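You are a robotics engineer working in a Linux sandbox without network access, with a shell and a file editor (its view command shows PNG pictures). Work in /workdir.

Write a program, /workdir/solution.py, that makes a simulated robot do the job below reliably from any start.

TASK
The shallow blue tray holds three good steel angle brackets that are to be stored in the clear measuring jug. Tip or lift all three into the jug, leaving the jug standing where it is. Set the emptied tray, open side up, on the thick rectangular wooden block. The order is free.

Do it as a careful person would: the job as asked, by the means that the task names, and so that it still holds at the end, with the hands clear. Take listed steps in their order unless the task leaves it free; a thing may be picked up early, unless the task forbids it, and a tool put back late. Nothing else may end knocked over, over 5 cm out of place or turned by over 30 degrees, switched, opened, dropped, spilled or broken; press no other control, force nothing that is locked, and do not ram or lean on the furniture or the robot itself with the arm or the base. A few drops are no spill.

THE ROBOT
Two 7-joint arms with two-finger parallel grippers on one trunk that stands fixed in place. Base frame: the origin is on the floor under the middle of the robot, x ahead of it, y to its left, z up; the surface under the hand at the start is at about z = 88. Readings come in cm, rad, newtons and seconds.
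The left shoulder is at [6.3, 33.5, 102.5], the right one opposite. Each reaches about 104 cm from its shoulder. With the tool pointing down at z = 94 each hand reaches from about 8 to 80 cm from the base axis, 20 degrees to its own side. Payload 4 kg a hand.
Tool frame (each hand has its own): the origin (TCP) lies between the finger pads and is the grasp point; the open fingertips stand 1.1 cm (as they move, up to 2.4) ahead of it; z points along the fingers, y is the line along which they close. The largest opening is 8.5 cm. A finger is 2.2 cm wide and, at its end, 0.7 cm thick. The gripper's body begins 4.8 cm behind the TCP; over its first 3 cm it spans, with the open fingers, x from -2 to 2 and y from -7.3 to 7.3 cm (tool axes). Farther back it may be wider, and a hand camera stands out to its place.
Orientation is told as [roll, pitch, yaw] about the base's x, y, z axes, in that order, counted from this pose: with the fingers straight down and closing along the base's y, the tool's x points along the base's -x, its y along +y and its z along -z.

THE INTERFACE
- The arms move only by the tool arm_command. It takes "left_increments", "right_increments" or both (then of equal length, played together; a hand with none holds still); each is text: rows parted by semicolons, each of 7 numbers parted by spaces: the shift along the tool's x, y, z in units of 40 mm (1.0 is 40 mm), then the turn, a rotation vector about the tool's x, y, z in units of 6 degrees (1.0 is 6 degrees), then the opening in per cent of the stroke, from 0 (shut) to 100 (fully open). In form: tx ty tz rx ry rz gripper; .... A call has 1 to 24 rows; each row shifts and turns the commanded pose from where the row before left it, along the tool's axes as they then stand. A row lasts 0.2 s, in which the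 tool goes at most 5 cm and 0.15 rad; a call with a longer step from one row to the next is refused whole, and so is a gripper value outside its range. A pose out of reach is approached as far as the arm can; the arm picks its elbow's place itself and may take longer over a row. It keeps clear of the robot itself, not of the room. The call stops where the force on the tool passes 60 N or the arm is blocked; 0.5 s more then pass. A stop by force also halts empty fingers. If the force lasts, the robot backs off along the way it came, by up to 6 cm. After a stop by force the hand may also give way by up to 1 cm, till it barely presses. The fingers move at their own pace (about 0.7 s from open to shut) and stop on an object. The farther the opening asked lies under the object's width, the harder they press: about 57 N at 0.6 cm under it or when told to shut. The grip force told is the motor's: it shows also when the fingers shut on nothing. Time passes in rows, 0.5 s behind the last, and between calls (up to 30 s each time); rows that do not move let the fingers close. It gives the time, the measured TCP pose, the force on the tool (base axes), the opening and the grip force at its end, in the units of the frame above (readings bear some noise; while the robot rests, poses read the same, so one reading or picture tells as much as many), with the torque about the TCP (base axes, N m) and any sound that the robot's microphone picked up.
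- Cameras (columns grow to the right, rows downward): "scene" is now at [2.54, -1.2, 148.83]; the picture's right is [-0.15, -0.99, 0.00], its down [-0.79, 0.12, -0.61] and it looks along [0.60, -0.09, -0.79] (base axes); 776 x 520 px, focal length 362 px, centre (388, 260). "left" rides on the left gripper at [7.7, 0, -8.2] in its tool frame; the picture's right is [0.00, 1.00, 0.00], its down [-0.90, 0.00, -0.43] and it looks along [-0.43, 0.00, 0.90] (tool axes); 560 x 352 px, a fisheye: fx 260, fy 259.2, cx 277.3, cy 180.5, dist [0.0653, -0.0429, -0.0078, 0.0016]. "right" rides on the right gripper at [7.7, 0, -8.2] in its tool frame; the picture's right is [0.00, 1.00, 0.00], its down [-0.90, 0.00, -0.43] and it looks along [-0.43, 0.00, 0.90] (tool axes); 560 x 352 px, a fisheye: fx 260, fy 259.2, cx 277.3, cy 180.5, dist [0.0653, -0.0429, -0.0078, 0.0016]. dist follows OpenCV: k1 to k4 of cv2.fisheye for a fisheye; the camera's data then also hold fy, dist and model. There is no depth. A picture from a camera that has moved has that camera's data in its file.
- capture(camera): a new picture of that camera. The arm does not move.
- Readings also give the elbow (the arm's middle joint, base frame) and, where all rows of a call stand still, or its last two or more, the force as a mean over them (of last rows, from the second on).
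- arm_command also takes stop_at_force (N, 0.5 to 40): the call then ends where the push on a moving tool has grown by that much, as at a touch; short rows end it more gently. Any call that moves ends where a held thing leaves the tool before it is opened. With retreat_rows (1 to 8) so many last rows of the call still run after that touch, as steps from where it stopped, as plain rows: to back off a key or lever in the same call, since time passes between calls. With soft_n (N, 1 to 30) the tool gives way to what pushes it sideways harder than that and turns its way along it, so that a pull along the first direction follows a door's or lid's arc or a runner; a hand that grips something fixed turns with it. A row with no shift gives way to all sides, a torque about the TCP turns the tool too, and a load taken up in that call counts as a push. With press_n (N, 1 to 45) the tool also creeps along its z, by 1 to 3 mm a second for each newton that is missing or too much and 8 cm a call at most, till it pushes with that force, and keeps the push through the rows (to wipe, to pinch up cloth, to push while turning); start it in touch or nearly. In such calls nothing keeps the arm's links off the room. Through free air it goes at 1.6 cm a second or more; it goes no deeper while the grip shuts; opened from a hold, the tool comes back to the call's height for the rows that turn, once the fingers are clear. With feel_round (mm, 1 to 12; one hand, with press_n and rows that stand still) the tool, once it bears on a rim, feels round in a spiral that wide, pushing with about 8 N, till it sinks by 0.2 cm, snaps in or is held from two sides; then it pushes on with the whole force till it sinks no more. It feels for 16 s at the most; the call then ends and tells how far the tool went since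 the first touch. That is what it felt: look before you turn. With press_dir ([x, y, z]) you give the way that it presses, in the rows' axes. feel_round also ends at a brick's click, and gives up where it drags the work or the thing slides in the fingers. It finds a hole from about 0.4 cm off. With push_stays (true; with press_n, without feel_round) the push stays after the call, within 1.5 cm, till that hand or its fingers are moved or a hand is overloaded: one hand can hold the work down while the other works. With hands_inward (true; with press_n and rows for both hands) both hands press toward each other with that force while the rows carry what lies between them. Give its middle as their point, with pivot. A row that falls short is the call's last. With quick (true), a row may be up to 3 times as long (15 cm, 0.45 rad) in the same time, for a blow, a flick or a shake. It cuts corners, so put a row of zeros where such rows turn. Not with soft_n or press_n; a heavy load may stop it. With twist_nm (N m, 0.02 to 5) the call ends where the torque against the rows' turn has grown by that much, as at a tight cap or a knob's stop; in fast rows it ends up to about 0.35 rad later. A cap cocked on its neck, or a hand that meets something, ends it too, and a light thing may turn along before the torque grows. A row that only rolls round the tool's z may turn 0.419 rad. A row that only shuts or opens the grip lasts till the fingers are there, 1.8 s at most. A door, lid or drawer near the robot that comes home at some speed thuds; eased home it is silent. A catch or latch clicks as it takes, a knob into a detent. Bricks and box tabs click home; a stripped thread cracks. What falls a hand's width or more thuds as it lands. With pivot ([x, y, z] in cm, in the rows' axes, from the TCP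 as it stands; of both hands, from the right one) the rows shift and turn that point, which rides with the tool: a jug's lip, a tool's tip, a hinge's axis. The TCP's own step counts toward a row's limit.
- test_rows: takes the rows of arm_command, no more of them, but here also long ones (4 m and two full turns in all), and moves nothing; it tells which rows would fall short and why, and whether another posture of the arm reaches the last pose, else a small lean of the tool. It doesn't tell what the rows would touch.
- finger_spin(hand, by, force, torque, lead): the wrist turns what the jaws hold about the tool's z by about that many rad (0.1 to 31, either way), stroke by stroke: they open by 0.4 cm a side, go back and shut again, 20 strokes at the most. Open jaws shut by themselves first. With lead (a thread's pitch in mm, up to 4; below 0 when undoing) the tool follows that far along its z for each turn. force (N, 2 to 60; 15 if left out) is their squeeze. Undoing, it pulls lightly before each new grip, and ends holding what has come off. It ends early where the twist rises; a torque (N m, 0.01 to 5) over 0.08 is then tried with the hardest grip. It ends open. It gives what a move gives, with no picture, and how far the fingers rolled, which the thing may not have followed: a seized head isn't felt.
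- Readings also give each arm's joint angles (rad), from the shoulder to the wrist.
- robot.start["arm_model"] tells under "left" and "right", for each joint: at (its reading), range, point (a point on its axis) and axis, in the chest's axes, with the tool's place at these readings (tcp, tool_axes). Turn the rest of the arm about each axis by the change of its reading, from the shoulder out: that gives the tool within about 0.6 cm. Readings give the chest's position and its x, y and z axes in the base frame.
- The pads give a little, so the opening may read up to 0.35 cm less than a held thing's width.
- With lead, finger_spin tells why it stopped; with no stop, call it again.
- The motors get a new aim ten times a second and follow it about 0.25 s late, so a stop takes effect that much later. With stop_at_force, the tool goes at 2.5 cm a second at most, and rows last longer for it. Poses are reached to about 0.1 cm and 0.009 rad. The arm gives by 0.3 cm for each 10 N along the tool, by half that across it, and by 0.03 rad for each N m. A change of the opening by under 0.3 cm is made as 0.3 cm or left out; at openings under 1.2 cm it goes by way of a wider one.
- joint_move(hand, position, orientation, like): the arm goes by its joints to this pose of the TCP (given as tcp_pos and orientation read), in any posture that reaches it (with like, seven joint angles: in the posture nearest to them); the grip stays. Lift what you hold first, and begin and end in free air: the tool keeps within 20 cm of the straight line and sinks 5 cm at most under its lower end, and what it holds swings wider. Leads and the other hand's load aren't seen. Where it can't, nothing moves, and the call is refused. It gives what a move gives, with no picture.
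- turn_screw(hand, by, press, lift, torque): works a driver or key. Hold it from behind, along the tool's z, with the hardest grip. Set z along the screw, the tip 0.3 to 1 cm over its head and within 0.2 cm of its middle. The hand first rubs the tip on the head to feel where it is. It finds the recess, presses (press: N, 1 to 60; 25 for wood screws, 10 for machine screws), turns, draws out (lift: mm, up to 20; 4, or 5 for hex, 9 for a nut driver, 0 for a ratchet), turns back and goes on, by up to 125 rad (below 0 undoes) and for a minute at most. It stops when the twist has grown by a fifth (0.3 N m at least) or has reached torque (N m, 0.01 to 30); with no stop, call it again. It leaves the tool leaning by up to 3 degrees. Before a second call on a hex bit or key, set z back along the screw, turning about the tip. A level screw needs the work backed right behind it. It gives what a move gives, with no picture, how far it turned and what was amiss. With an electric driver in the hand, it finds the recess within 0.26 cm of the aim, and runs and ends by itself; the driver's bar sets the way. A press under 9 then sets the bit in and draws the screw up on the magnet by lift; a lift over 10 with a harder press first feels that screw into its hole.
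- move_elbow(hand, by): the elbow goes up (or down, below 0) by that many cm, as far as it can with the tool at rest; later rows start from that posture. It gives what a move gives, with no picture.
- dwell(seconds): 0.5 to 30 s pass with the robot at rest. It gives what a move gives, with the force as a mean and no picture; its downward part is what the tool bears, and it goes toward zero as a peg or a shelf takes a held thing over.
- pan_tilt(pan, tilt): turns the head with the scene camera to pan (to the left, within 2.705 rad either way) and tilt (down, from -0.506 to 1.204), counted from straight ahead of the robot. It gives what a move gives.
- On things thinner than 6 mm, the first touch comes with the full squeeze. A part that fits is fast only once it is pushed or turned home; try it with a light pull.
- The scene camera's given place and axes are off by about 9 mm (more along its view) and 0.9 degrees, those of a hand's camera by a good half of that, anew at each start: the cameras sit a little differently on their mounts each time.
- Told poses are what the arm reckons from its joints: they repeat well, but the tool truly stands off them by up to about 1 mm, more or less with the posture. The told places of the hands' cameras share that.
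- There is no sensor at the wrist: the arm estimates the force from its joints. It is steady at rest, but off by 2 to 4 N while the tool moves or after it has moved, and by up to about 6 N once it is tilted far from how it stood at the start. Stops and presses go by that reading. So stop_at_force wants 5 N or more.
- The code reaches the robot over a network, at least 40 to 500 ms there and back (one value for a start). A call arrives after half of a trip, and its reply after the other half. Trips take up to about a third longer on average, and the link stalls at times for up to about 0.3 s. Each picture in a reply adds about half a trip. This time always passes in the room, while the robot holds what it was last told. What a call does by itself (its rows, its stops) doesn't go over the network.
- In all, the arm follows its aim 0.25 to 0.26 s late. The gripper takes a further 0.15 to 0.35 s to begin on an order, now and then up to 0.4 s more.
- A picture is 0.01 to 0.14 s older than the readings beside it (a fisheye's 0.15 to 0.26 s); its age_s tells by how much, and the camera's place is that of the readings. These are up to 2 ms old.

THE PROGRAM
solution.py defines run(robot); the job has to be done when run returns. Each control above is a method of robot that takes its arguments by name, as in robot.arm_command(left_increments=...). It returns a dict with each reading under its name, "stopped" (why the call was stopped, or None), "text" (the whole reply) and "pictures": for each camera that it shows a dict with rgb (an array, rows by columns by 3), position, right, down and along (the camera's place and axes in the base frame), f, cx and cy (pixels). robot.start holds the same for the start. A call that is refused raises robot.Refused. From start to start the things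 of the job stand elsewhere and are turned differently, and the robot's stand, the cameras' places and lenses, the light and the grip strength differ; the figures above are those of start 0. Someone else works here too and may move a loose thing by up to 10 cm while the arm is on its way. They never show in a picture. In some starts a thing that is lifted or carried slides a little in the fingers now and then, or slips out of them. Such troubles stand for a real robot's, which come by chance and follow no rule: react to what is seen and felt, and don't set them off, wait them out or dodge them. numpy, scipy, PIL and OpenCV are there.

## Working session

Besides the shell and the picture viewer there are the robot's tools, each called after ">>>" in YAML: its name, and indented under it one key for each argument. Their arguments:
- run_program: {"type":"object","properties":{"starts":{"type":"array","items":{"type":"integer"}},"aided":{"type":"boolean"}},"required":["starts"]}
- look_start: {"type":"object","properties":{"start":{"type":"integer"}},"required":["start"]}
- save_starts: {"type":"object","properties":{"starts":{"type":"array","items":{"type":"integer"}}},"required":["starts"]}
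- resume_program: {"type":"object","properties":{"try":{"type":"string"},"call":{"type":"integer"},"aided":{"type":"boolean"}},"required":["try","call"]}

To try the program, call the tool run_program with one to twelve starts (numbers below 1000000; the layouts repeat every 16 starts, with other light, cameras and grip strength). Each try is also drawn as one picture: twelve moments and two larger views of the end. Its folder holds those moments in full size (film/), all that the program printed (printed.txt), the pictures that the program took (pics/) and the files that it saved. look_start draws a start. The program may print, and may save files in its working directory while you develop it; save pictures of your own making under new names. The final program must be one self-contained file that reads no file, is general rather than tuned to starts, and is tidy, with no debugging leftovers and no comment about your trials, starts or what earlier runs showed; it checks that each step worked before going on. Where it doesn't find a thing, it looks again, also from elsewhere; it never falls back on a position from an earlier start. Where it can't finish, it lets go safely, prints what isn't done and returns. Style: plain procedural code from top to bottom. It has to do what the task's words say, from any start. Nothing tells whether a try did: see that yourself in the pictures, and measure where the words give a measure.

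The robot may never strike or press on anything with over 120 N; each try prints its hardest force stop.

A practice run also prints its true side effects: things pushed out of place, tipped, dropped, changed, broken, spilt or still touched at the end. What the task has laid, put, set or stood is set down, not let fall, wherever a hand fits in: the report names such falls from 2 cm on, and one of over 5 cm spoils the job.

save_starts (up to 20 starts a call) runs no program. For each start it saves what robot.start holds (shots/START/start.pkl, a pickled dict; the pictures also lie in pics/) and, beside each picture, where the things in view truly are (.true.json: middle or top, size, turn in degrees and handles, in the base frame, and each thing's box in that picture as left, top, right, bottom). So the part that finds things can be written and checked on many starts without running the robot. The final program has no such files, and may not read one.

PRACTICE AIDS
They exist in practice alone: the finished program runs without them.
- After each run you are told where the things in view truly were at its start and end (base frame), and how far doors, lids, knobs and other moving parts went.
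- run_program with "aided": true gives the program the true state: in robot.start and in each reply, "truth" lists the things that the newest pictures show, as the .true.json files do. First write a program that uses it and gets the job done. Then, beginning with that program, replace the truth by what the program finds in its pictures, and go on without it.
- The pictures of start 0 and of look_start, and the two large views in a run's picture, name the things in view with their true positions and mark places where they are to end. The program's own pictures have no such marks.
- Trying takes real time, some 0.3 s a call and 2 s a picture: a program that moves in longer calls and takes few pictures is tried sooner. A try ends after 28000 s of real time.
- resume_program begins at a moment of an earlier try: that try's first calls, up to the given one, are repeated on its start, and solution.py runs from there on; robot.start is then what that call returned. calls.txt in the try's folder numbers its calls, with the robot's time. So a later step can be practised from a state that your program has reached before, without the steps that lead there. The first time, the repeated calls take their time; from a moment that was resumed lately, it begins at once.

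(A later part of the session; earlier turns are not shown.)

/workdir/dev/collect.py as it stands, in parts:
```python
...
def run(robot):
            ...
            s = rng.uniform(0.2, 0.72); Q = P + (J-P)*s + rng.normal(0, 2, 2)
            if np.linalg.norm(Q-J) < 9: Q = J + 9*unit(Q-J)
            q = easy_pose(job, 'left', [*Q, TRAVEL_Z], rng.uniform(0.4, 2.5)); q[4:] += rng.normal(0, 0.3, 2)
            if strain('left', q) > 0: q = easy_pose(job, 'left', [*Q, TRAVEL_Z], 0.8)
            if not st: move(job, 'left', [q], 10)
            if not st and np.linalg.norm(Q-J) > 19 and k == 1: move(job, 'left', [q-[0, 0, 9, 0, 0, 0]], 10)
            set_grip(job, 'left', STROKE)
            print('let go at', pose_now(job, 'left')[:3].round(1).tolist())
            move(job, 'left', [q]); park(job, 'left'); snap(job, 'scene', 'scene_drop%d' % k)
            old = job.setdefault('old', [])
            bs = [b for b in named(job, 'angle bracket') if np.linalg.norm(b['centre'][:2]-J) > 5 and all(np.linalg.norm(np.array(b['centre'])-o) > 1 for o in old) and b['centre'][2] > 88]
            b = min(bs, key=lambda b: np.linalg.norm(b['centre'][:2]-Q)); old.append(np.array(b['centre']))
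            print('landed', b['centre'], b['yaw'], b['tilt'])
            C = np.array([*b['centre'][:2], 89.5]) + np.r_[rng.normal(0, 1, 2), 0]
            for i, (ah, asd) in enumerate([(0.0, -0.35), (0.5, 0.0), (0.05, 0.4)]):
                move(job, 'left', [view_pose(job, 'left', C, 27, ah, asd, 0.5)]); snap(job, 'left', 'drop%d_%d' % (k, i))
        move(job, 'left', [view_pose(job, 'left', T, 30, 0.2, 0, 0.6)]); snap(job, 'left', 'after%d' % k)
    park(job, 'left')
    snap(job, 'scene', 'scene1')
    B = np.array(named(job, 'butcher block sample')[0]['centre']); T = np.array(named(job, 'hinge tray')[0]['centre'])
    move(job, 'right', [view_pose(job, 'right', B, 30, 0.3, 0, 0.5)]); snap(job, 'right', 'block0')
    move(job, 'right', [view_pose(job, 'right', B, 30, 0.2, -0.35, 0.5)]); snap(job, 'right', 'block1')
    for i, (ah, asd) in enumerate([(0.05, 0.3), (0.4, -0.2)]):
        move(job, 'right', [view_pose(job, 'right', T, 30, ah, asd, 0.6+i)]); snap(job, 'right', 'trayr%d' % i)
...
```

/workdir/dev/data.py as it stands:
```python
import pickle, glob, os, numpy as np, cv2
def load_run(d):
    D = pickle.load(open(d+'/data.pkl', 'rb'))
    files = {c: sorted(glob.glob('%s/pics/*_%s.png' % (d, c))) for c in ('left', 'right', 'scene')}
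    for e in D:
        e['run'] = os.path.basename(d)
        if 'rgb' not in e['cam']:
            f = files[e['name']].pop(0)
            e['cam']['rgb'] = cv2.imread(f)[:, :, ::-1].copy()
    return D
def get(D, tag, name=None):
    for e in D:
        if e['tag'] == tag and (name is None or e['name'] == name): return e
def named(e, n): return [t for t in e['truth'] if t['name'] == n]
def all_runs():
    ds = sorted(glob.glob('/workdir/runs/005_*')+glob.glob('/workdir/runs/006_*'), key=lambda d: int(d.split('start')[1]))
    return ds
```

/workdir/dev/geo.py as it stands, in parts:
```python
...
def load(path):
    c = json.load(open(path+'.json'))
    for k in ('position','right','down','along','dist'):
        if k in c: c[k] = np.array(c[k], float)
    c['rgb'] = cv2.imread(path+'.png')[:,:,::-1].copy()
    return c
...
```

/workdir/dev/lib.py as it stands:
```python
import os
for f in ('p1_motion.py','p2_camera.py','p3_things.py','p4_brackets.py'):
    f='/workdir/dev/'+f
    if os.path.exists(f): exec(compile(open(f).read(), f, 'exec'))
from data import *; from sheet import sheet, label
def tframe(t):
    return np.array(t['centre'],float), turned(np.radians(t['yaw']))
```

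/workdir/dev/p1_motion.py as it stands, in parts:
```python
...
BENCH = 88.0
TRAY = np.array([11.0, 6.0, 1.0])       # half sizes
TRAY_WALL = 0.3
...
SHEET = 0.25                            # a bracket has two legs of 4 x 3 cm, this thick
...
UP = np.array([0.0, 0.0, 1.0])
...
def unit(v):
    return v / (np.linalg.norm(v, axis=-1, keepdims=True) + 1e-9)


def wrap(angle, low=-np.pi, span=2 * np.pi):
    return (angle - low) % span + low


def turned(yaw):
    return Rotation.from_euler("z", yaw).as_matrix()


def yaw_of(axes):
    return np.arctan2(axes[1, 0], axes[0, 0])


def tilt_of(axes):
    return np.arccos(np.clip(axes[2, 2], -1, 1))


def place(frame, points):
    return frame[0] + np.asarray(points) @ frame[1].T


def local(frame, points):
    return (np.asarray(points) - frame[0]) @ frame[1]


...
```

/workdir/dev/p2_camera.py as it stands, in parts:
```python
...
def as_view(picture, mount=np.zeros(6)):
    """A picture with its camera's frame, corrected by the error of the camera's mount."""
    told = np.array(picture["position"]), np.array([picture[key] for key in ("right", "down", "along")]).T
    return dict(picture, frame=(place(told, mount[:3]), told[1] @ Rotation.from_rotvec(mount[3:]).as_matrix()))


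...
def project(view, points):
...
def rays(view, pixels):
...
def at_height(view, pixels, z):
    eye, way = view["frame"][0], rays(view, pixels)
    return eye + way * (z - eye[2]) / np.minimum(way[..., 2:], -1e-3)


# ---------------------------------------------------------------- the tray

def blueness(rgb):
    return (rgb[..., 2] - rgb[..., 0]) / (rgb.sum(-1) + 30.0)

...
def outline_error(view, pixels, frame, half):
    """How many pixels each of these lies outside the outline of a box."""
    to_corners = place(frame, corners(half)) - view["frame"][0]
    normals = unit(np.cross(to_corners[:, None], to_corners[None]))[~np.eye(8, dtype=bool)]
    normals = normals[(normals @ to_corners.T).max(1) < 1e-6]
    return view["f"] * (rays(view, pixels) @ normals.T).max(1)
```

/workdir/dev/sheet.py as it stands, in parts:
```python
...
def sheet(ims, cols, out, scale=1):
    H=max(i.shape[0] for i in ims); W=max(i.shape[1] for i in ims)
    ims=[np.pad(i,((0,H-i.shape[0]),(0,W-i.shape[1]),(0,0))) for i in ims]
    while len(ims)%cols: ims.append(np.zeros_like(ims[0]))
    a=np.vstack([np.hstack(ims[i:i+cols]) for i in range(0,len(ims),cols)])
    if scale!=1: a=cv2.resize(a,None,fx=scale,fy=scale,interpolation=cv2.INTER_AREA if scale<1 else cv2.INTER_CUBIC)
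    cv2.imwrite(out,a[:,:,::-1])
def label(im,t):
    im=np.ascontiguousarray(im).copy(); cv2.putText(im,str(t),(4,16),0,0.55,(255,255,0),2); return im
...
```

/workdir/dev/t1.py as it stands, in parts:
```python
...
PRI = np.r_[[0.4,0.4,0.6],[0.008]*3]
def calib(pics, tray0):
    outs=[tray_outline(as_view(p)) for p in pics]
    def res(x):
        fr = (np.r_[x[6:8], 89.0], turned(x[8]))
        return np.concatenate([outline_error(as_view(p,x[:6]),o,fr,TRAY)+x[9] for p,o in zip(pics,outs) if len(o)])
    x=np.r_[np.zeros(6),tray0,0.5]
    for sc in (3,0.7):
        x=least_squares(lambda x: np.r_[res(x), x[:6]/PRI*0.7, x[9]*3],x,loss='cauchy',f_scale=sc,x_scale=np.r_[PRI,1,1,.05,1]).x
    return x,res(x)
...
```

View /workdir/view/z.png

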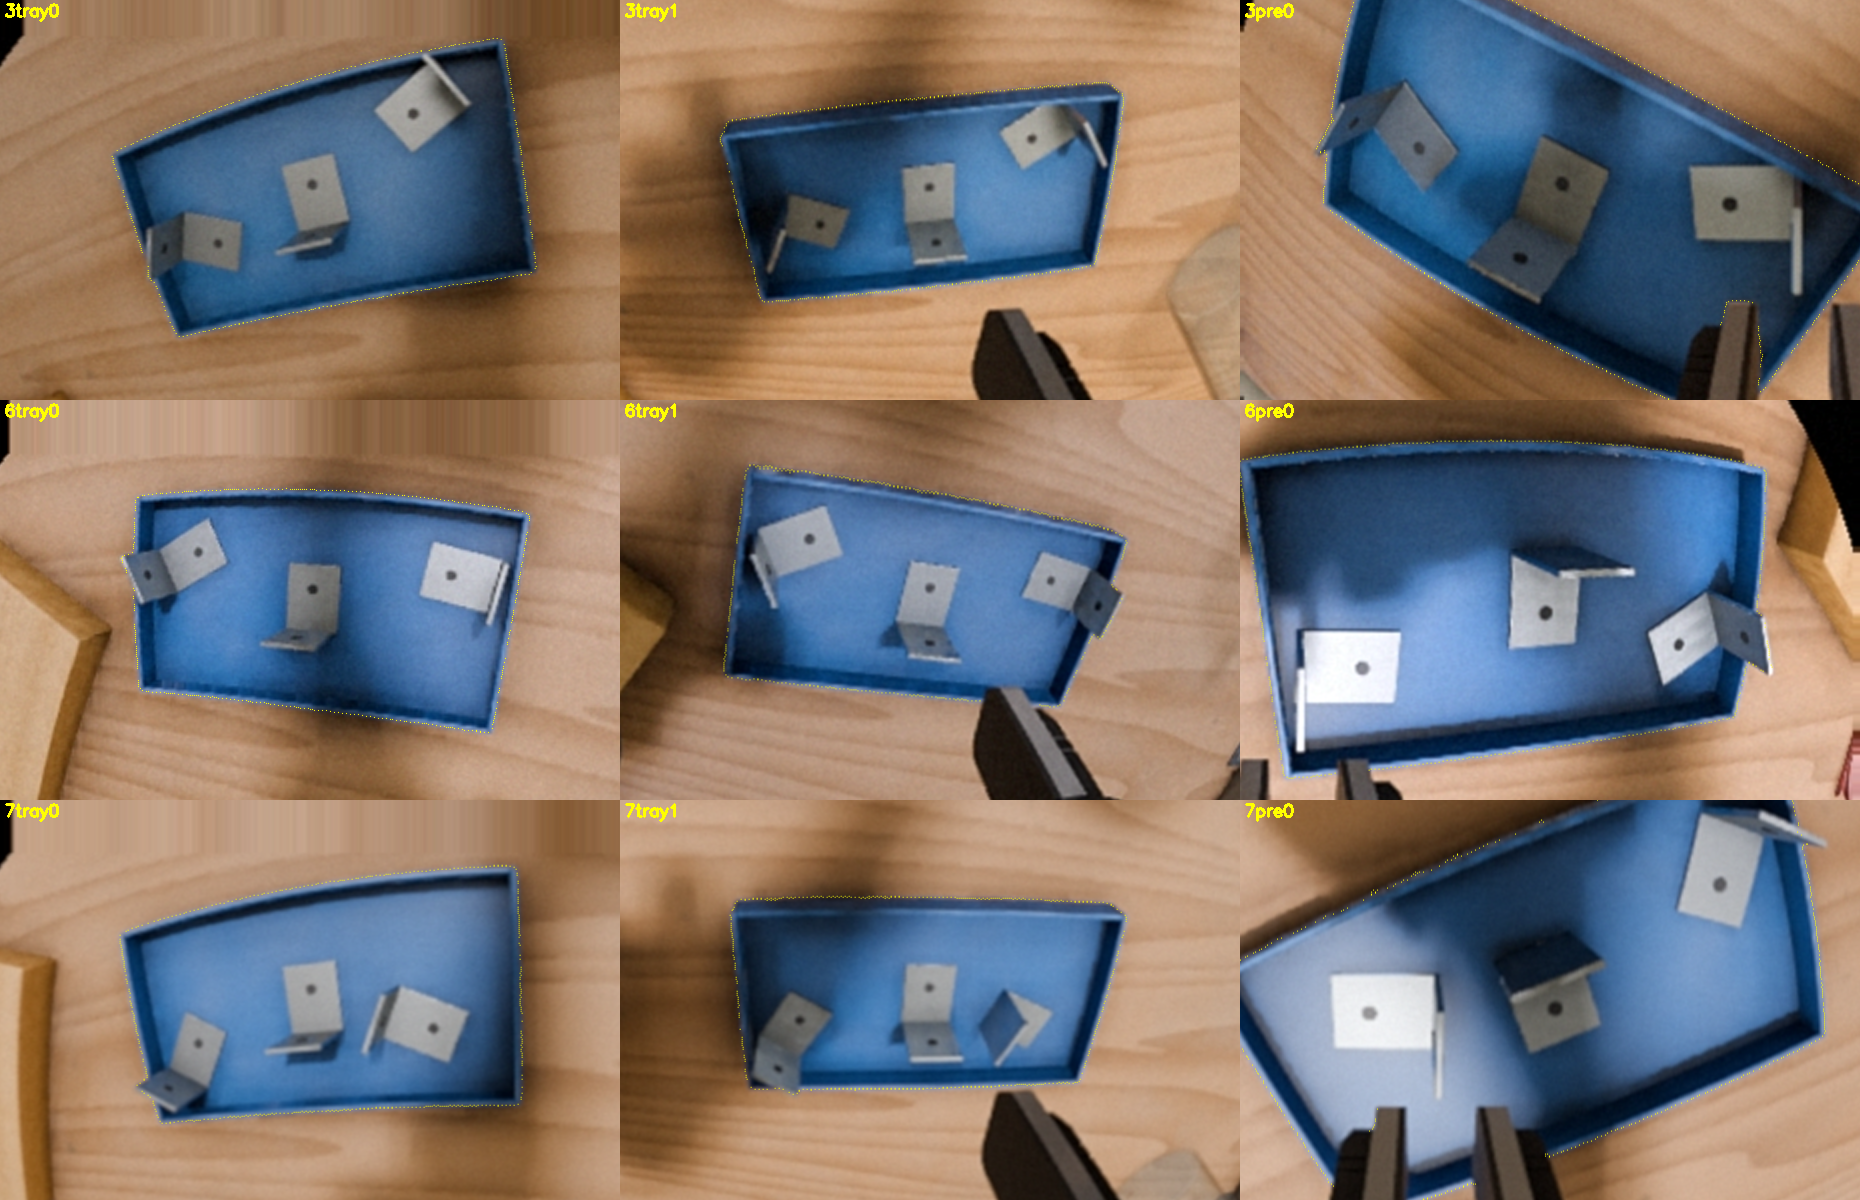

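```bash
cd /workdir/dev; python - <<'E'
s=open('p2_camera.py').read()
s=s.replace('''    return view["f"] * (rays(view, pixels) @ normals.T).max(1)
''','''    return view["f"] * (rays(view, pixels) @ normals.T).max(1, initial=-1)


def solve(errors, spread, scales=(12, 8, 5, 3, 2, 1.5, 1, 0.7, 0.7, 0.7)):
    """The change, each part about as large as its spread, that makes the errors small; outliers are left out."""
    change, spread = np.zeros(len(spread)), np.array(spread, float)
    for scale in scales:
        error = errors(change * spread)
        slopes = np.array([errors((change + 0.01 * one) * spread) - error for one in np.eye(len(spread))]) / 0.01
        weights = 1 / (scale ** 2 + error ** 2) / 2
        change -= np.linalg.solve(slopes * weights @ slopes.T + np.eye(len(spread)), slopes * weights @ error + change)
    return change * spread, errors(change * spread)
''')
open('p2_camera.py','w').write(s)
s=open('t1.py').read()
a=s.index('    def res'); b=s.index('M={}')
s=s[:a]+'''    def res(x):
        fr = (np.r_[x[6:8]+tray0[:2], 89.0], turned(x[8]+tray0[2]))
        return np.concatenate([outline_error(as_view(p,x[:6]),o,fr,TRAY) for p,o in zip(pics,outs) if len(o)])
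    x,r=solve(res,np.r_[PRI,2,2,.2]); x[6:]+=tray0
    return np.r_[x,0],r
'''+s[b:]
open('t1.py','w').write(s)
E
time python t1.py
```

```text
_start0 l 8 [-0.49  0.06  0.98] [-0.72 -0.3   0.25] tray err [-0.04 -0.02] bias 0.00 med 0.25 in 0.95
_start0 l 3 [-0.52 -0.33  0.85] [-1.11 -0.31  0.12] tray err [-0.29 -0.04] bias 0.00 med 0.19 in 0.99
_start0 r 4 [0.59 0.16 0.33] [-0.23  0.08 -0.33] tray err [-0.04 -0.14] bias 0.00 med 0.12 in 1.00
_start1 l 8 [ 0.62  0.19 -0.26] [ 0.01 -0.31 -0.49] tray err [0.04 0.17] bias 0.00 med 0.19 in 0.98
_start1 l 3 [ 0.56  0.08 -0.28] [-0.17 -0.25 -0.61] tray err [0.   0.13] bias 0.00 med 0.12 in 0.99
_start1 r 4 [ 0.06  0.15 -0.25] [ 0.31  0.16 -0.06] tray err [0.12 0.02] bias 0.00 med 0.16 in 1.00
_start3 l 8 [ 0.16 -0.24  0.86] [0.76 0.02 0.08] tray err [-0.06  0.06] bias 0.00 med 0.41 in 0.86
_start3 l 3 [ 0.09 -0.47  0.82] [ 0.18  0.37 -0.48] tray err [0.05 0.12] bias 0.00 med 0.16 in 0.95
_start3 r 4 [-0.26 -0.02  0.85] [-0.31 -0.15 -0.04] tray err [-0.04  0.02] bias 0.00 med 0.13 in 1.00
_start4 l 8 [-0.   -0.34 -0.65] [-0.21 -0.   -0.25] tray err [-0.09  0.06] bias 0.00 med 0.23 in 0.99
_start4 l 3 [-0.04 -0.4  -0.66] [-0.33  0.03 -0.31] tray err [-0.06  0.04] bias 0.00 med 0.24 in 0.99
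_start4 r 4 [ 0.3   0.44 -0.52] [ 0.14  0.09 -0.26] tray err [-0.15  0.02] bias 0.00 med 0.14 in 0.96
_start5 l 8 [-0.02  0.01  0.  ] [ 0.38 -0.04  0.49] tray err [-0.04  0.01] bias 0.00 med 0.27 in 0.97
_start5 l 3 [ 0.02 -0.06 -0.02] [ 0.15 -0.08  0.23] tray err [-0.01  0.02] bias 0.00 med 0.14 in 0.99
_start5 r 4 [-0.11  0.19  0.2 ] [-0.14 -0.19 -0.14] tray err [ 0.05 -0.11] bias 0.00 med 0.14 in 0.99
_start6 l 8 [-0.45  0.1  -0.  ] [-0.76  0.49 -0.32] tray err [ 0.   -0.03] bias 0.00 med 0.33 in 0.94
_start6 l 3 [-0.38  0.12 -0.03] [-0.74  0.4  -0.57] tray err [ 0.02 -0.07] bias 0.00 med 0.17 in 0.96
_start6 r 4 [0.27 0.38 0.13] [ 0.44 -0.3  -0.61] tray err [ 0.16 -0.06] bias 0.00 med 0.17 in 0.97
_start7 l 8 [-0.31 -0.04  0.63] [-0.51 -0.15 -0.15] tray err [ 0.   -0.06] bias 0.00 med 0.33 in 0.92
_start7 l 3 [-0.53  0.02  0.6 ] [-0.34  0.21 -0.04] tray err [-0.04 -0.02] bias 0.00 med 0.19 in 0.98
_start7 r 4 [ 0.05 -0.05 -0.76] [-0.15  0.6  -0.63] tray err [ 0.01 -0.16] bias 0.00 med 0.23 in 0.95
_start9 l 8 [-0.09  0.14  1.49] [ 0.14  1.03 -0.29] tray err [ 0.04 -0.18] bias 0.00 med 0.26 in 0.98
_start9 l 3 [-0.09  0.03  1.5 ] [-0.22  1.   -0.37] tray err [ 0.09 -0.22] bias 0.00 med 0.17 in 0.97
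_start9 r 4 [ 0.1  -0.04  0.09] [-0.57  0.33 -0.43] tray err [ 0.11 -0.04] bias 0.00 med 0.20 in 1.00
start10 l 8 [-0.01  0.2  -0.03] [-0.44  0.13  0.29] tray err [ 0.07 -0.1 ] bias 0.00 med 0.22 in 0.99
start10 l 3 [ 0.15  0.04 -0.07] [-0.66  0.05  0.17] tray err [-0.02  0.01] bias 0.00 med 0.18 in 0.98
start10 r 4 [ 0.5   0.41 -0.29] [ 0.44 -0.85 -0.53] tray err [-0.1  -0.09] bias 0.00 med 0.14 in 0.97
start11 l 8 [0.52 0.49 1.07] [-0.31  0.03  0.28] tray err [ 0.07 -0.03] bias 0.00 med 0.25 in 0.96
start11 l 3 [0.52 0.31 1.03] [-0.69  0.05  0.02] tray err [ 0.09 -0.05] bias 0.00 med 0.23 in 0.97
start11 r 4 [ 0.53  0.   -0.44] [ 0.02  0.07 -0.32] tray err [0.04 0.03] bias 0.00 med 0.10 in 1.00
start12 l 8 [-0.74  0.79 -0.28] [-0.16  0.37 -0.35] tray err [0.03 0.03] bias 0.00 med 0.30 in 0.94
start12 l 3 [-0.77  0.51 -0.38] [-0.63  0.23 -0.51] tray err [ 0.  -0.1] bias 0.00 med 0.25 in 1.00
start12 r 4 [ 0.33 -0.21  1.28] [-1.18 -0.26  0.15] tray err [0.54 0.15] bias 0.00 med 0.20 in 0.95
start13 l 8 [-0.44 -0.02  0.39] [-0.21  0.39 -0.14] tray err [-0.02 -0.09] bias 0.00 med 0.38 in 0.89
start13 l 3 [ 0.26 -0.86  0.03] [-0.38  0.44 -0.61] tray err [-0.83  0.65] bias 0.00 med 0.21 in 0.98
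start13 r 4 [ 0.42 -0.5  -0.55] [ 0.55 -0.19  0.32] tray err [-0.3  -0.12] bias 0.00 med 0.23 in 0.85
start14 l 8 [-0.18  0.08 -0.28] [-0.39  0.04 -0.46] tray err [0.08 0.01] bias 0.00 med 0.19 in 0.97
start14 l 3 [-0.21  0.26 -0.27] [-0.02  0.21 -0.49] tray err [0.07 0.06] bias 0.00 med 0.09 in 1.00
start14 r 4 [0.21 0.3  1.32] [-0.5  -0.27 -0.91] tray err [-0.03 -0.09] bias 0.00 med 0.11 in 0.98
start15 l 8 [ 0.01 -0.21  1.21] [-0.52 -0.21  0.6 ] tray err [-0.03 -0.15] bias 0.00 med 0.19 in 1.00
start15 l 3 [-0.01 -0.33  1.15] [-0.78 -0.18  0.62] tray err [-0.03 -0.16] bias 0.00 med 0.20 in 1.00
start15 r 4 [-0.22  0.23 -0.69] [-0.11 -0.2  -0.04] tray err [-0.05 -0.13] bias 0.00 med 0.11 in 1.00
real	0m13.353s
user	0m13.130s
sys	0m0.149s
```

```bash
cd /workdir/dev; python - <<'E'
s=open('p2_camera.py').read()
s=s.replace('''

# ---------------------------------------------------------------- the tray
''','''

def top_view(view, middle, reach, cell=0.1, z=BENCH):
    """The picture laid onto a level plane; rows run along x, columns along y."""
    origin, steps = np.asarray(middle[:2]) - reach, np.arange(0, 2 * reach, cell)
    pixels = project(view, np.stack(np.broadcast_arrays(origin[0] + steps[:, None], origin[1] + steps, z), -1))
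    pixels = pixels.astype(np.float32)
    rgb = cv2.remap(view["rgb"], pixels, None, cv2.INTER_CUBIC).astype(np.float32)
    seen = cv2.remap(view["free"].astype(np.uint8), pixels, None, cv2.INTER_NEAREST)
    seen = ndimage.minimum_filter(seen, 7).astype(np.float32)
    return {"rgb": rgb, "seen": seen, "origin": origin, "cell": cell, "z": z, "eye": view["frame"][0]}


def cells(top, points):
    """Where points show in a top view."""
    eye = top["eye"]
    onto = eye[:2] + (points[..., :2] - eye[:2]) * ((eye[2] - top["z"]) / (eye[2] - points[..., 2:]))
    return (onto - top["origin"]) / top["cell"]


def sample(image, at, *layer):
    at = np.clip(at + 0.5, 0, image.shape[0] - 1).astype(int)
    return image[(at[..., 0], at[..., 1]) + layer]


def edge_layers(top, faint):
    """For each of 12 directions, how clear an edge runs that way: 0 to 1, and a half at the contrast `faint`."""
    image = cv2.GaussianBlur(np.log(top["rgb"] + 25), (0, 0), 0.8)
    along_x, along_y = np.gradient(image, axis=(0, 1))
    angles = np.arange(12) * np.pi / 12
    across = np.linalg.norm(along_y[..., None] * np.cos(angles) - along_x[..., None] * np.sin(angles), axis=2)
    clear = np.maximum(across - 1.5 * np.roll(across, 6, -1), 0)
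    return (clear / (clear + faint) * top["seen"][..., None]).astype(np.float32)


def direction(run):
    return np.rint(np.arctan2(run[..., 1], run[..., 0]) * 12 / np.pi).astype(int) % 12


def unhidden(rgb, on_hand):
    """The pixels that show the room: not the black fingers, nor the black beyond a fisheye's circle."""
    free = np.ones(rgb.shape[:2], bool)
    if on_hand:
        dark = ndimage.binary_opening(cv2.blur(rgb, (3, 3)).max(-1) < 48, iterations=2)
        labels = ndimage.label(dark)[0]
        free = ~ndimage.binary_dilation(dark & np.isin(labels, np.r_[labels[-3], labels[:, 2], labels[:, -3]]),
                                        iterations=4)
    return free


# ---------------------------------------------------------------- the tray
''')
open('p2_camera.py','w').write(s)
E
cat >> lib.py <<'E'
import pickle
M=pickle.load(open('/workdir/dev/mounts.pkl','rb'))
def V(e):
    c=e['cam']
    if 'free' not in c: c['free']=unhidden(c['rgb'],e['name']!='scene')
    return as_view(c, M.get((e['run'],e['name']),np.zeros(6)))
def run_of(s): return load_run([x for x in all_runs() if x.endswith('start%s'%s)][0])
E
cat > t3.py <<'E'
from lib import *
ims=[]
for d in all_runs():
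    D=load_run(d)
    for i in (0,1,2):
        e=get(D,'drop2_%d'%i) or get(D,'drop1_%d'%i)
        if e is None: continue
        v=V(e); r=e['r']; 
        c=at_height(v,[280,150],89)
        bs=named(e,'angle bracket'); b=min(bs,key=lambda b:np.linalg.norm(c-b['centre']))
        if i==0: b0=b
        t=top_view(v,b0['centre'],7)
        im=cv2.resize((t['rgb']*(0.5+0.5*t['seen'][...,None])).astype(np.uint8),None,fx=1.5,fy=1.5)
        ims.append(label(im,'%s z%s t%s'%(d[-2:],b0['centre'][2],b0['tilt'])))
sheet(ims,9,'/workdir/view/z.png')
E
python t3.py
```

```text
(no output)
```

View /workdir/view/z.png

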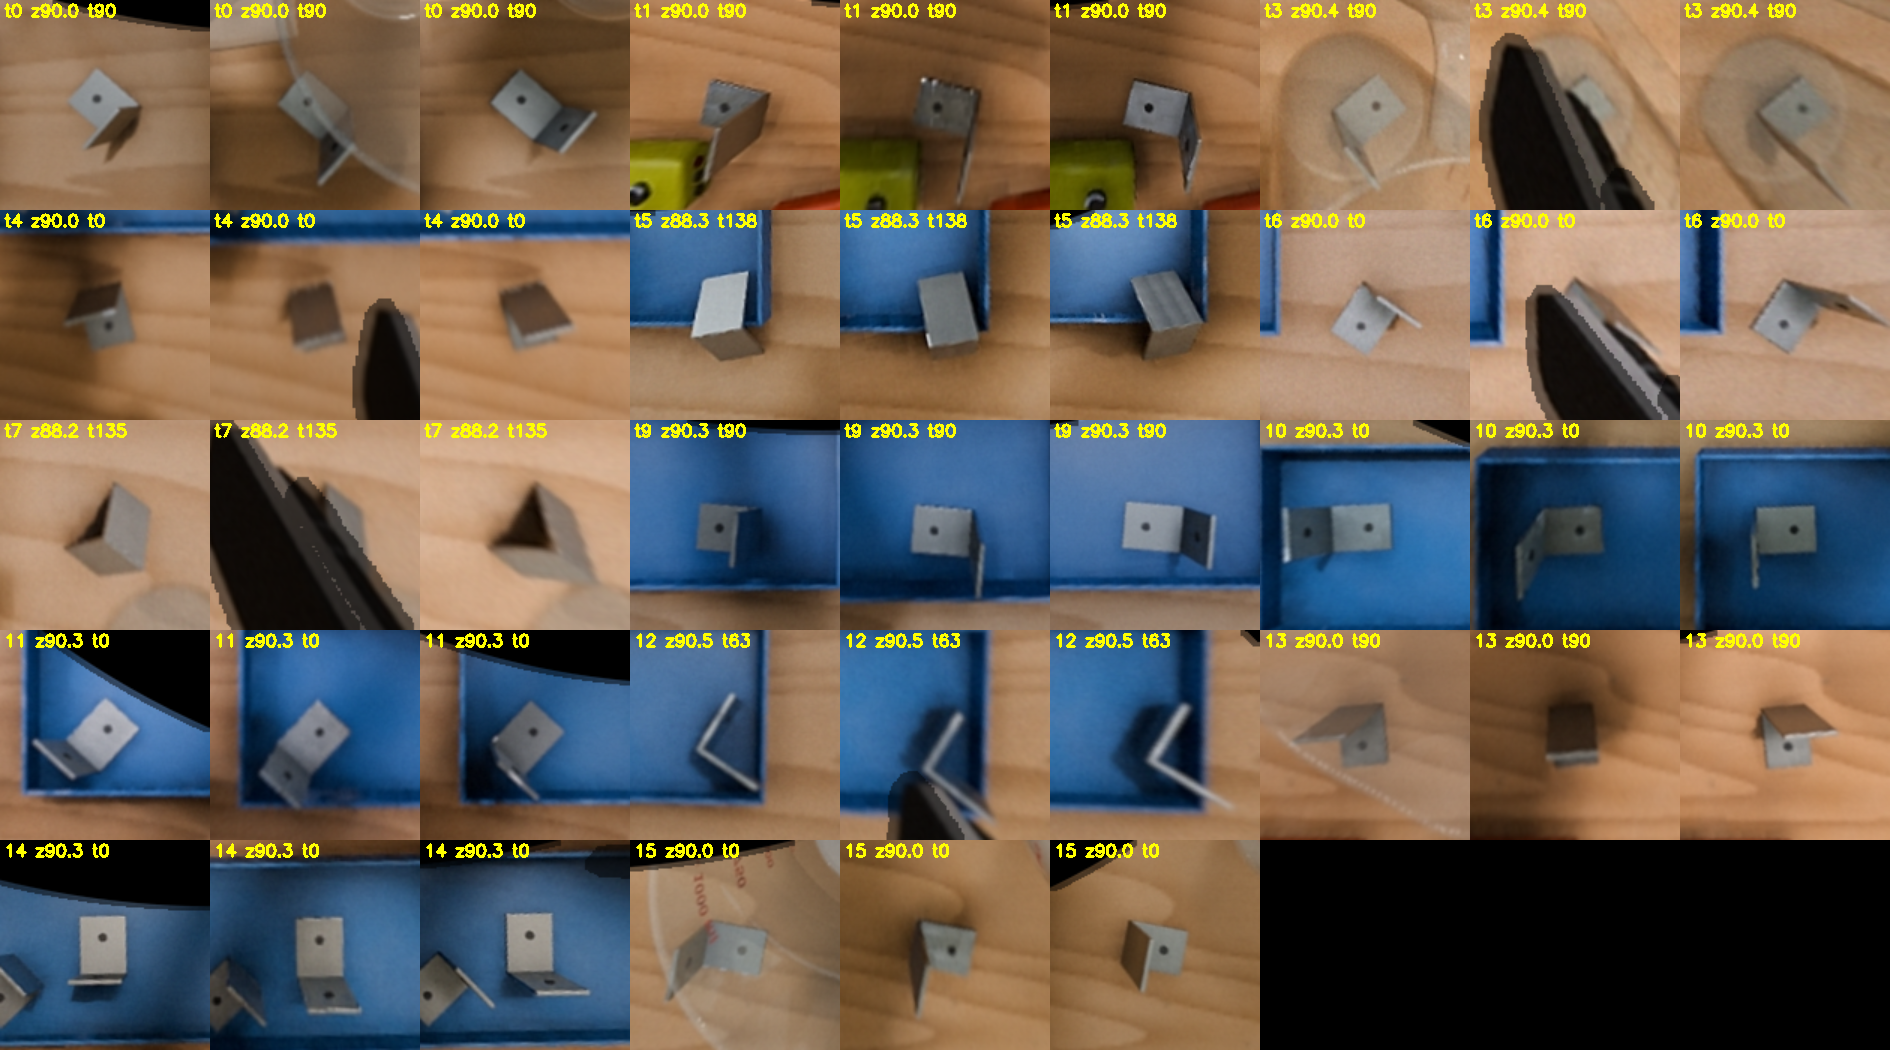

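```bash
cd /workdir/dev; cat > p4_brackets.py <<'E'


# ---------------------------------------------------------------- the brackets

FOLD = SHEET / 2 - 2
OUTLINE = np.array([(2, 1.5, FOLD), (2, -1.5, FOLD), (FOLD, 1.5, FOLD), (FOLD, -1.5, FOLD), (FOLD, 1.5, 2), (FOLD, -1.5, 2)])
EDGES = np.array([(0, 1), (0, 2), (1, 3), (2, 3), (2, 4), (3, 5), (4, 5)])
SPOTS = np.array([(0.3, 0, FOLD)] + [(x, y, FOLD) for x in (-1.0, 1.3) for y in (-0.8, 0.8)])  # the hole, bare steel
SPOTS = np.vstack([SPOTS, SPOTS[:, ::-1]])


def steel_layers(view, middle, reach):
    """A top view with its edges, its dark dots and how much greyer than its surroundings each place is."""
    top = top_view(view, middle, reach)
    rgb = cv2.GaussianBlur(top["rgb"], (0, 0), 0.8)
    colour = np.ptp(rgb, axis=-1) / (rgb.max(-1) + 10)
    usual = cv2.medianBlur((255 * colour).astype(np.uint8), 71) / 255
    light = rgb.mean(-1)
    dots = 1 - (light + 10) / (ndimage.grey_closing(light, 9) + 10)
    top["grey"] = np.clip(1.4 * (1 - colour / np.maximum(usual, 0.2)), 0, 1) * (light > 45) * top["seen"]
    top["dots"] = np.clip(4 * ndimage.maximum_filter(dots, 3), 0, 1) * top["seen"]
    top["edges"] = edge_layers(top, 0.05)
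    top["loose edges"] = ndimage.maximum_filter(top["edges"], (5, 5, 1))
    top["edges"] = cv2.GaussianBlur(ndimage.maximum_filter(top["edges"], (3, 3, 1)), (0, 0), 0.7)
    return top


def uncovered(points, eyes):
    """Which points on one leg of a bracket the other leg does not hide from each eye; all in its own frame."""
    swap = (points[:, 2] > FOLD + 1e-6)[:, None]
    eyes, points = np.where(swap, eyes[:, None, ::-1], eyes[:, None]), np.where(swap, points[:, ::-1], points)
    part = (FOLD - points[:, 0]) / np.minimum(eyes[..., 0] - points[:, 0], -1e-6)
    hit = points + part[..., None] * (eyes - points)
    return ~((part < 1) & (np.abs(hit[..., 1]) < 1.5) & (hit[..., 2] > FOLD + 0.01) & (hit[..., 2] < 2))


def bracket_scores(tops, middles, axes, layer="edges"):
    """How well a bracket in each of these frames matches the top views."""
    parts = np.array([0.15, 0.38, 0.62, 0.85])[:, None]
    on_edges = OUTLINE[EDGES[:, 0], None] * (1 - parts) + OUTLINE[EDGES[:, 1], None] * parts
    points = middles[:, None] + np.vstack([OUTLINE, SPOTS]) @ axes.transpose(0, 2, 1)
    total = weight = 0
    for top in tops:
        eyes = np.einsum("ni,nij->nj", top["eye"] - middles, axes)
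        at = cells(top, points)
        first, run = at[:, EDGES[:, 0]], at[:, EDGES[:, 1]] - at[:, EDGES[:, 0]]
        along, spots = first[:, :, None] + run[:, :, None] * parts, at[:, 6:]
        facing = np.repeat(unit(eyes)[:, [2, 0]], 5, axis=1)
        broad = np.minimum(0.6 + 2 * np.abs(facing[:, [0, 0, 0, 0, 5, 5, 5]]), 1)
        lengths = (np.minimum(np.linalg.norm(run, axis=-1) / 35, 1) * broad)[..., None] / 24 * sample(top["seen"], along)
        lengths *= uncovered(on_edges.reshape(-1, 3), eyes).reshape(lengths.shape)
        areas = facing * uncovered(SPOTS, eyes) * sample(top["seen"], spots)
        total += (lengths * (sample(top[layer], along, direction(run)[..., None]) - 0.3)).sum((1, 2))
        total += (np.abs(areas) * (sample(top["grey"], spots) - 0.3)).sum(1) * 0.04
        total += (np.maximum(areas[:, ::5], 0) * (sample(top["dots"], spots[:, ::5]) - 0.4)).sum(1) * 0.12
        weight += 0.4 + 0.6 * sample(top["seen"], spots).mean(1)
    return total / weight


def resting(places, axes, tray):
    """The middles of brackets that lie at these places on the bench or on the tray's floor."""
    middles = np.c_[places[:, :2], np.zeros(len(places))]
    points = middles[:, None] + (OUTLINE + 0) @ axes.transpose(0, 2, 1)
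    on_tray = (np.abs(local(tray, points + [0, 0, tray[0][2]] - points * UP)[..., :2]) < TRAY[:2]).all(-1)
    middles[:, 2] = (BENCH + 0.1 + TRAY_WALL * on_tray - points[..., 2]).max(1)
    return middles


def polished(tops, frame, tray, rounds=9):
    """The best matching frame near this one, by a random search that narrows."""
    chance = np.random.default_rng(0)
    for size in np.geomspace(1, 0.15, rounds):
        steps = chance.normal(size=(500, 6)) * size * [0.3, 0.3, 0.1, 0.12, 0.12, 0.15]
        steps[:250, 2:5] = steps[0] = 0
        middles, axes = frame[0] + steps[:, :3], Rotation.from_rotvec(steps[:, 3:]).as_matrix() @ frame[1]
        afloat = np.abs(middles[:, 2] - resting(middles, axes, tray)[:, 2])
        askew = np.arccos(np.clip((axes[:, 2] @ STABLE.T).max(1), -1, 1))
        scores = bracket_scores(tops, middles, axes) - 0.04 * np.minimum(afloat, 1) - 0.1 * np.minimum(askew, 0.3)
        frame = middles[scores.argmax()], axes[scores.argmax()]
    return scores.max(), frame


STABLE = unit(np.array([(0, 0, 1), (0, 1, 0), (-1, 0, -1), (1, 0, 0), (0, -1, 0)]))  # "up" in a bracket at rest


def attitudes(ups):
    """Axes of a bracket in every yaw, for each of these directions of its own pointing up."""
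    return np.array([turned(yaw) @ Rotation.align_vectors([UP], [up])[0].as_matrix()
                     for up in ups for yaw in np.arange(36) * np.pi / 18])


def find_brackets(views, middle, reach, tray, most=3):
    """The frames of the brackets that show within reach of a place, the clearest first."""
    tops = [steel_layers(view, middle, reach + 6) for view in views]
    steps = np.arange(-reach, reach, 0.4)
    places = np.stack(np.broadcast_arrays(middle[0] + steps[:, None], middle[1] + steps, 0), -1).reshape(-1, 3)
    near = [np.mean([sample(ndimage.maximum_filter(cv2.blur(top["grey"], (3, 3)), 31), cells(top, places + UP * z))
                     for top in tops], 0) for z in (BENCH + 0.5, BENCH + 3)]
    places = places[np.max(near, 0) > 0.5]
    shapes = attitudes(STABLE[:3])
    scores = np.zeros((len(shapes), len(places)))
    for row, axes in zip(scores, shapes):
        axes = np.broadcast_to(axes, (len(places), 3, 3))
        row[:] = bracket_scores(tops, resting(places, axes, tray), axes, "loose edges")
    found = []
    for _ in range(8 * most):
        if not scores.size or scores.max() < 0.1:
            break
        shape, spot = np.unravel_index(scores.argmax(), scores.shape)
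        axes = shapes[shape]
        found.append(polished(tops, (resting(places[[spot]], axes[None], tray)[0], axes), tray))
        alike = np.einsum("nij,ij->n", shapes, axes) > 2.5
        apart = np.linalg.norm(places - places[spot], axis=1)
        scores[np.ix_(alike, apart < 1.5)] = 0
        scores[:, apart < 2.0] *= 0.92
    kept = []
    for score, frame in sorted(found, key=lambda one: -one[0]):
        if all(np.linalg.norm(place(frame, SPOTS.mean(0)) - place(other, SPOTS.mean(0))) > 2.6 for _, other in kept):
            kept.append((score, frame))
    return kept
E
cat > t4.py <<'E'
from lib import *
import time,sys
def draw(v,mid,reach,found,sc=1.0):
    t=top_view(v,mid,reach); im=cv2.resize(t['rgb'].astype(np.uint8),None,fx=sc,fy=sc)
    for s,fr in found:
        at=(cells(t,place(fr,OUTLINE))+.5)*sc-.5
        for a,b in EDGES: cv2.line(im,tuple((at[a][::-1]*16).astype(int)),tuple((at[b][::-1]*16).astype(int)),(0,255,0) if s>0.2 else (255,0,0),1,cv2.LINE_AA,4)
    return im
if __name__=='__main__':
  ims=[]
  for d in all_runs():
    D=load_run(d); T=tframe(named(get(D,'scene0'),'hinge tray')[0])
    vs=[V(get(D,t)) for t in ('tray0','tray1')]
    t0=time.time(); F=find_brackets(vs,T[0],12,T)
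    bs=named(get(D,'tray1'),'angle bracket')
    out=''
    for s,fr in F[:5]:
        b=min(bs,key=lambda b:np.linalg.norm(fr[0]-b['centre']))
        ax=fr[1] if fr[1][2,2]>fr[1][2,0] else fr[1][:,::-1]
        out+=' | %.2f e%.2f y%.0f t%.0f'%(s,np.linalg.norm(fr[0]-b['centre']),np.degrees(wrap(yaw_of(ax)-np.radians(b['yaw']))),np.degrees(tilt_of(ax)))
    print(d[-7:],'%.1fs'%(time.time()-t0),out)
    ims+=[draw(v,T[0],13,F) for v in vs]
  sheet(ims,7,'/workdir/view/z.png')
E
python t4.py
```

```text
_start0 3.6s  | 0.70 e0.12 y1 t4 | 0.70 e0.08 y-0 t0 | 0.58 e0.11 y-2 t3 | 0.22 e4.23 y-1 t86 | 0.19 e4.85 y171 t131
_start1 3.9s  | 0.80 e0.19 y1 t0 | 0.76 e0.15 y0 t4 | 0.68 e0.14 y1 t2 | 0.25 e4.79 y-135 t114
_start3 3.7s  | 0.73 e0.03 y-1 t4 | 0.72 e0.14 y-2 t0 | 0.66 e0.10 y-5 t2 | 0.24 e2.74 y114 t83 | 0.19 e5.05 y113 t4
_start4 3.6s  | 0.71 e0.19 y1 t0 | 0.71 e0.15 y-0 t3 | 0.55 e0.17 y1 t2 | 0.26 e6.07 y-81 t86 | 0.23 e2.69 y-180 t135
_start5 3.3s  | 0.77 e0.09 y0 t3 | 0.61 e0.08 y-3 t5 | 0.57 e0.04 y-5 t0 | 0.26 e2.97 y109 t130 | 0.23 e3.23 y-147 t90
_start6 3.4s  | 0.74 e0.16 y0 t4 | 0.71 e0.08 y0 t3 | 0.69 e0.16 y1 t3 | 0.28 e2.19 y97 t91 | 0.24 e1.87 y-27 t79
_start7 3.4s  | 0.74 e0.06 y-0 t0 | 0.71 e0.05 y-1 t1 | 0.57 e0.14 y-0 t4
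_start9 3.6s  | 0.68 e0.28 y0 t4 | 0.68 e0.19 y1 t2 | 0.57 e0.33 y2 t0 | 0.22 e2.36 y106 t87 | 0.18 e4.09 y170 t90
start10 3.9s  | 0.76 e0.18 y4 t5 | 0.75 e0.20 y-2 t3 | 0.65 e0.18 y1 t1 | 0.19 e2.76 y5 t79
start11 3.6s  | 0.78 e0.24 y-1 t4 | 0.70 e0.17 y-2 t5 | 0.66 e0.10 y0 t0 | 0.23 e3.37 y-18 t84
start12 3.6s  | 0.70 e0.16 y-2 t1 | 0.69 e0.15 y1 t5 | 0.66 e0.09 y-6 t0 | 0.25 e5.11 y-132 t86 | 0.20 e3.50 y-141 t90
start13 3.2s  | 0.73 e0.10 y-2 t2 | 0.66 e0.16 y-1 t2 | 0.63 e0.24 y1 t5 | 0.27 e2.72 y-4 t130 | 0.25 e2.67 y11 t127
start14 3.1s  | 0.75 e0.20 y-1 t4 | 0.65 e0.16 y2 t0 | 0.52 e0.22 y2 t3 | 0.35 e5.22 y-77 t96 | 0.31 e6.80 y41 t88
start15 3.7s  | 0.77 e0.17 y2 t0 | 0.75 e0.16 y0 t4 | 0.75 e0.17 y-1 t4 | 0.28 e3.61 y-6 t89
```

```bash
cd /workdir/dev; cat > t5.py <<'E'
from t4 import *
ims=[]
for d in all_runs():
    D=load_run(d)
    for k in (1,2):
        es=[get(D,'drop%d_%d'%(k,i)) for i in range(3)]
        if es[0] is None: continue
        T=tframe(named(get(D,'scene_drop%d'%k),'hinge tray')[0])
        vs=[V(e) for e in es]
        L=[l for l in open(d+'/printed.txt') if l.startswith('landed')]
        L=L[k-1] if len(L)>=k else L[-1]
        c=np.array(eval(L[7:L.index(']')+1])); 
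        t0=time.time(); F=find_brackets(vs,c+[1,-1,0],5,T,2)
        bs=named(es[1],'angle bracket')
        out=''
        for s,fr in F[:4]:
            b=min(bs,key=lambda b:np.linalg.norm(fr[0]-b['centre']))
            out+=' | %.2f e%.2f t%.0f/%.0f (%d)'%(s,np.linalg.norm(fr[0]-b['centre']),np.degrees(tilt_of(fr[1])),np.degrees(tilt_of(fr[1][:,::-1])),b['tilt'])
        print(d[-7:],k,'%.1fs'%(time.time()-t0),out)
        ims+=[label(draw(v,c,6,F[:1],1.3),d[-2:]+'_%d'%k) for v in vs]
sheet(ims,12,'/workdir/view/z.png')
E
python t5.py
```

```text
_start0 1 1.9s  | 0.70 e0.05 t3/87 (0) | 0.22 e4.87 t90/90 (0) | 0.21 e3.90 t90/90 (0)
_start0 2 1.6s  | 0.63 e0.09 t2/88 (90) | 0.09 e6.62 t91/90 (90)
_start1 1 1.6s  | 0.42 e0.27 t90/88 (90) | 0.16 e2.49 t90/87 (90) | 0.15 e3.86 t90/90 (90) | 0.09 e3.49 t90/90 (90)
_start1 2 1.8s  | 0.62 e0.14 t1/89 (90) | 0.21 e3.83 t90/84 (90) | 0.18 e7.76 t135/135 (90) | 0.14 e6.20 t135/135 (90)
_start3 1 1.8s  | 0.38 e0.14 t90/94 (90) | 0.19 e2.51 t26/85 (90) | 0.11 e3.65 t97/83 (90)
_start3 2 1.8s  | 0.60 e0.12 t135/135 (135) | 0.31 e2.56 t93/90 (135) | 0.22 e5.47 t90/90 (135) | 0.22 e3.99 t89/89 (135)
_start4 1 1.0s  | 0.44 e0.21 t2/88 (0)
_start4 2 1.9s  | 0.65 e0.18 t0/90 (0) | 0.22 e1.74 t92/92 (0)
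_start5 1 1.9s  | 0.42 e0.20 t90/90 (90) | 0.36 e0.41 t13/90 (0) | 0.24 e3.43 t90/92 (0) | 0.16 e1.93 t81/90 (90)
_start5 2 1.6s  | 0.59 e0.18 t137/133 (138) | 0.21 e1.99 t89/89 (90) | 0.21 e4.48 t75/92 (138) | 0.14 e3.59 t90/92 (138)
_start6 1 1.6s  | 0.55 e0.07 t1/89 (0) | 0.13 e4.15 t93/97 (0)
_start6 2 2.0s  | 0.71 e0.12 t4/86 (0) | 0.21 e3.25 t90/80 (0) | 0.19 e4.73 t139/130 (0)
_start7 1 0.9s  | 0.46 e0.10 t134/136 (135)
_start7 2 1.8s  | 0.61 e0.07 t2/88 (90) | 0.19 e3.28 t92/94 (0) | 0.18 e1.62 t3/90 (0)
_start9 1 1.5s  | 0.47 e0.24 t0/90 (0) | 0.05 e3.54 t135/135 (0) | 0.05 e3.66 t90/90 (0)
_start9 2 2.0s  | 0.64 e0.21 t0/90 (90) | 0.25 e3.76 t90/90 (90)
start10 1 2.0s  | 0.53 e0.26 t1/89 (0) | 0.10 e3.30 t91/94 (0) | 0.08 e3.14 t136/134 (0)
start10 2 2.1s  | 0.73 e0.27 t3/87 (0) | 0.22 e4.87 t88/94 (0) | 0.17 e6.91 t133/137 (0) | 0.13 e2.81 t88/85 (0)
start11 1 1.9s  | 0.59 e0.16 t0/90 (0) | 0.22 e7.16 t83/93 (0)
start11 2 2.0s  | 0.74 e0.19 t6/84 (0) | 0.11 e4.27 t90/90 (0)
start12 1 1.8s  | 0.31 e0.58 t85/98 (63) | 0.11 e4.81 t94/94 (63) | 0.09 e4.02 t90/90 (63) | 0.09 e5.21 t91/89 (63)
start12 2 1.8s  | 0.54 e0.23 t135/135 (135) | 0.17 e3.89 t88/98 (135) | 0.09 e2.86 t90/90 (135)
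start13 1 2.0s  | 0.53 e0.24 t136/134 (138) | 0.16 e5.00 t92/88 (138) | 0.12 e4.49 t92/89 (138) | 0.11 e4.06 t89/90 (138)
start13 2 0.8s  | 0.40 e0.18 t2/89 (90)
start14 1 2.1s  | 0.77 e0.20 t4/86 (0) | 0.45 e0.19 t0/90 (0) | 0.29 e4.86 t145/125 (0)
start14 2 2.2s  | 0.57 e0.19 t0/90 (0) | 0.26 e2.66 t90/92 (0) | 0.18 e2.60 t130/138 (0) | 0.12 e3.74 t90/90 (0)
start15 1 1.6s  | 0.34 e0.25 t90/90 (90) | 0.33 e4.08 t90/87 (90) | 0.25 e4.75 t90/93 (90) | 0.08 e3.68 t93/89 (90)
start15 2 1.7s  | 0.55 e0.23 t1/89 (0)
```

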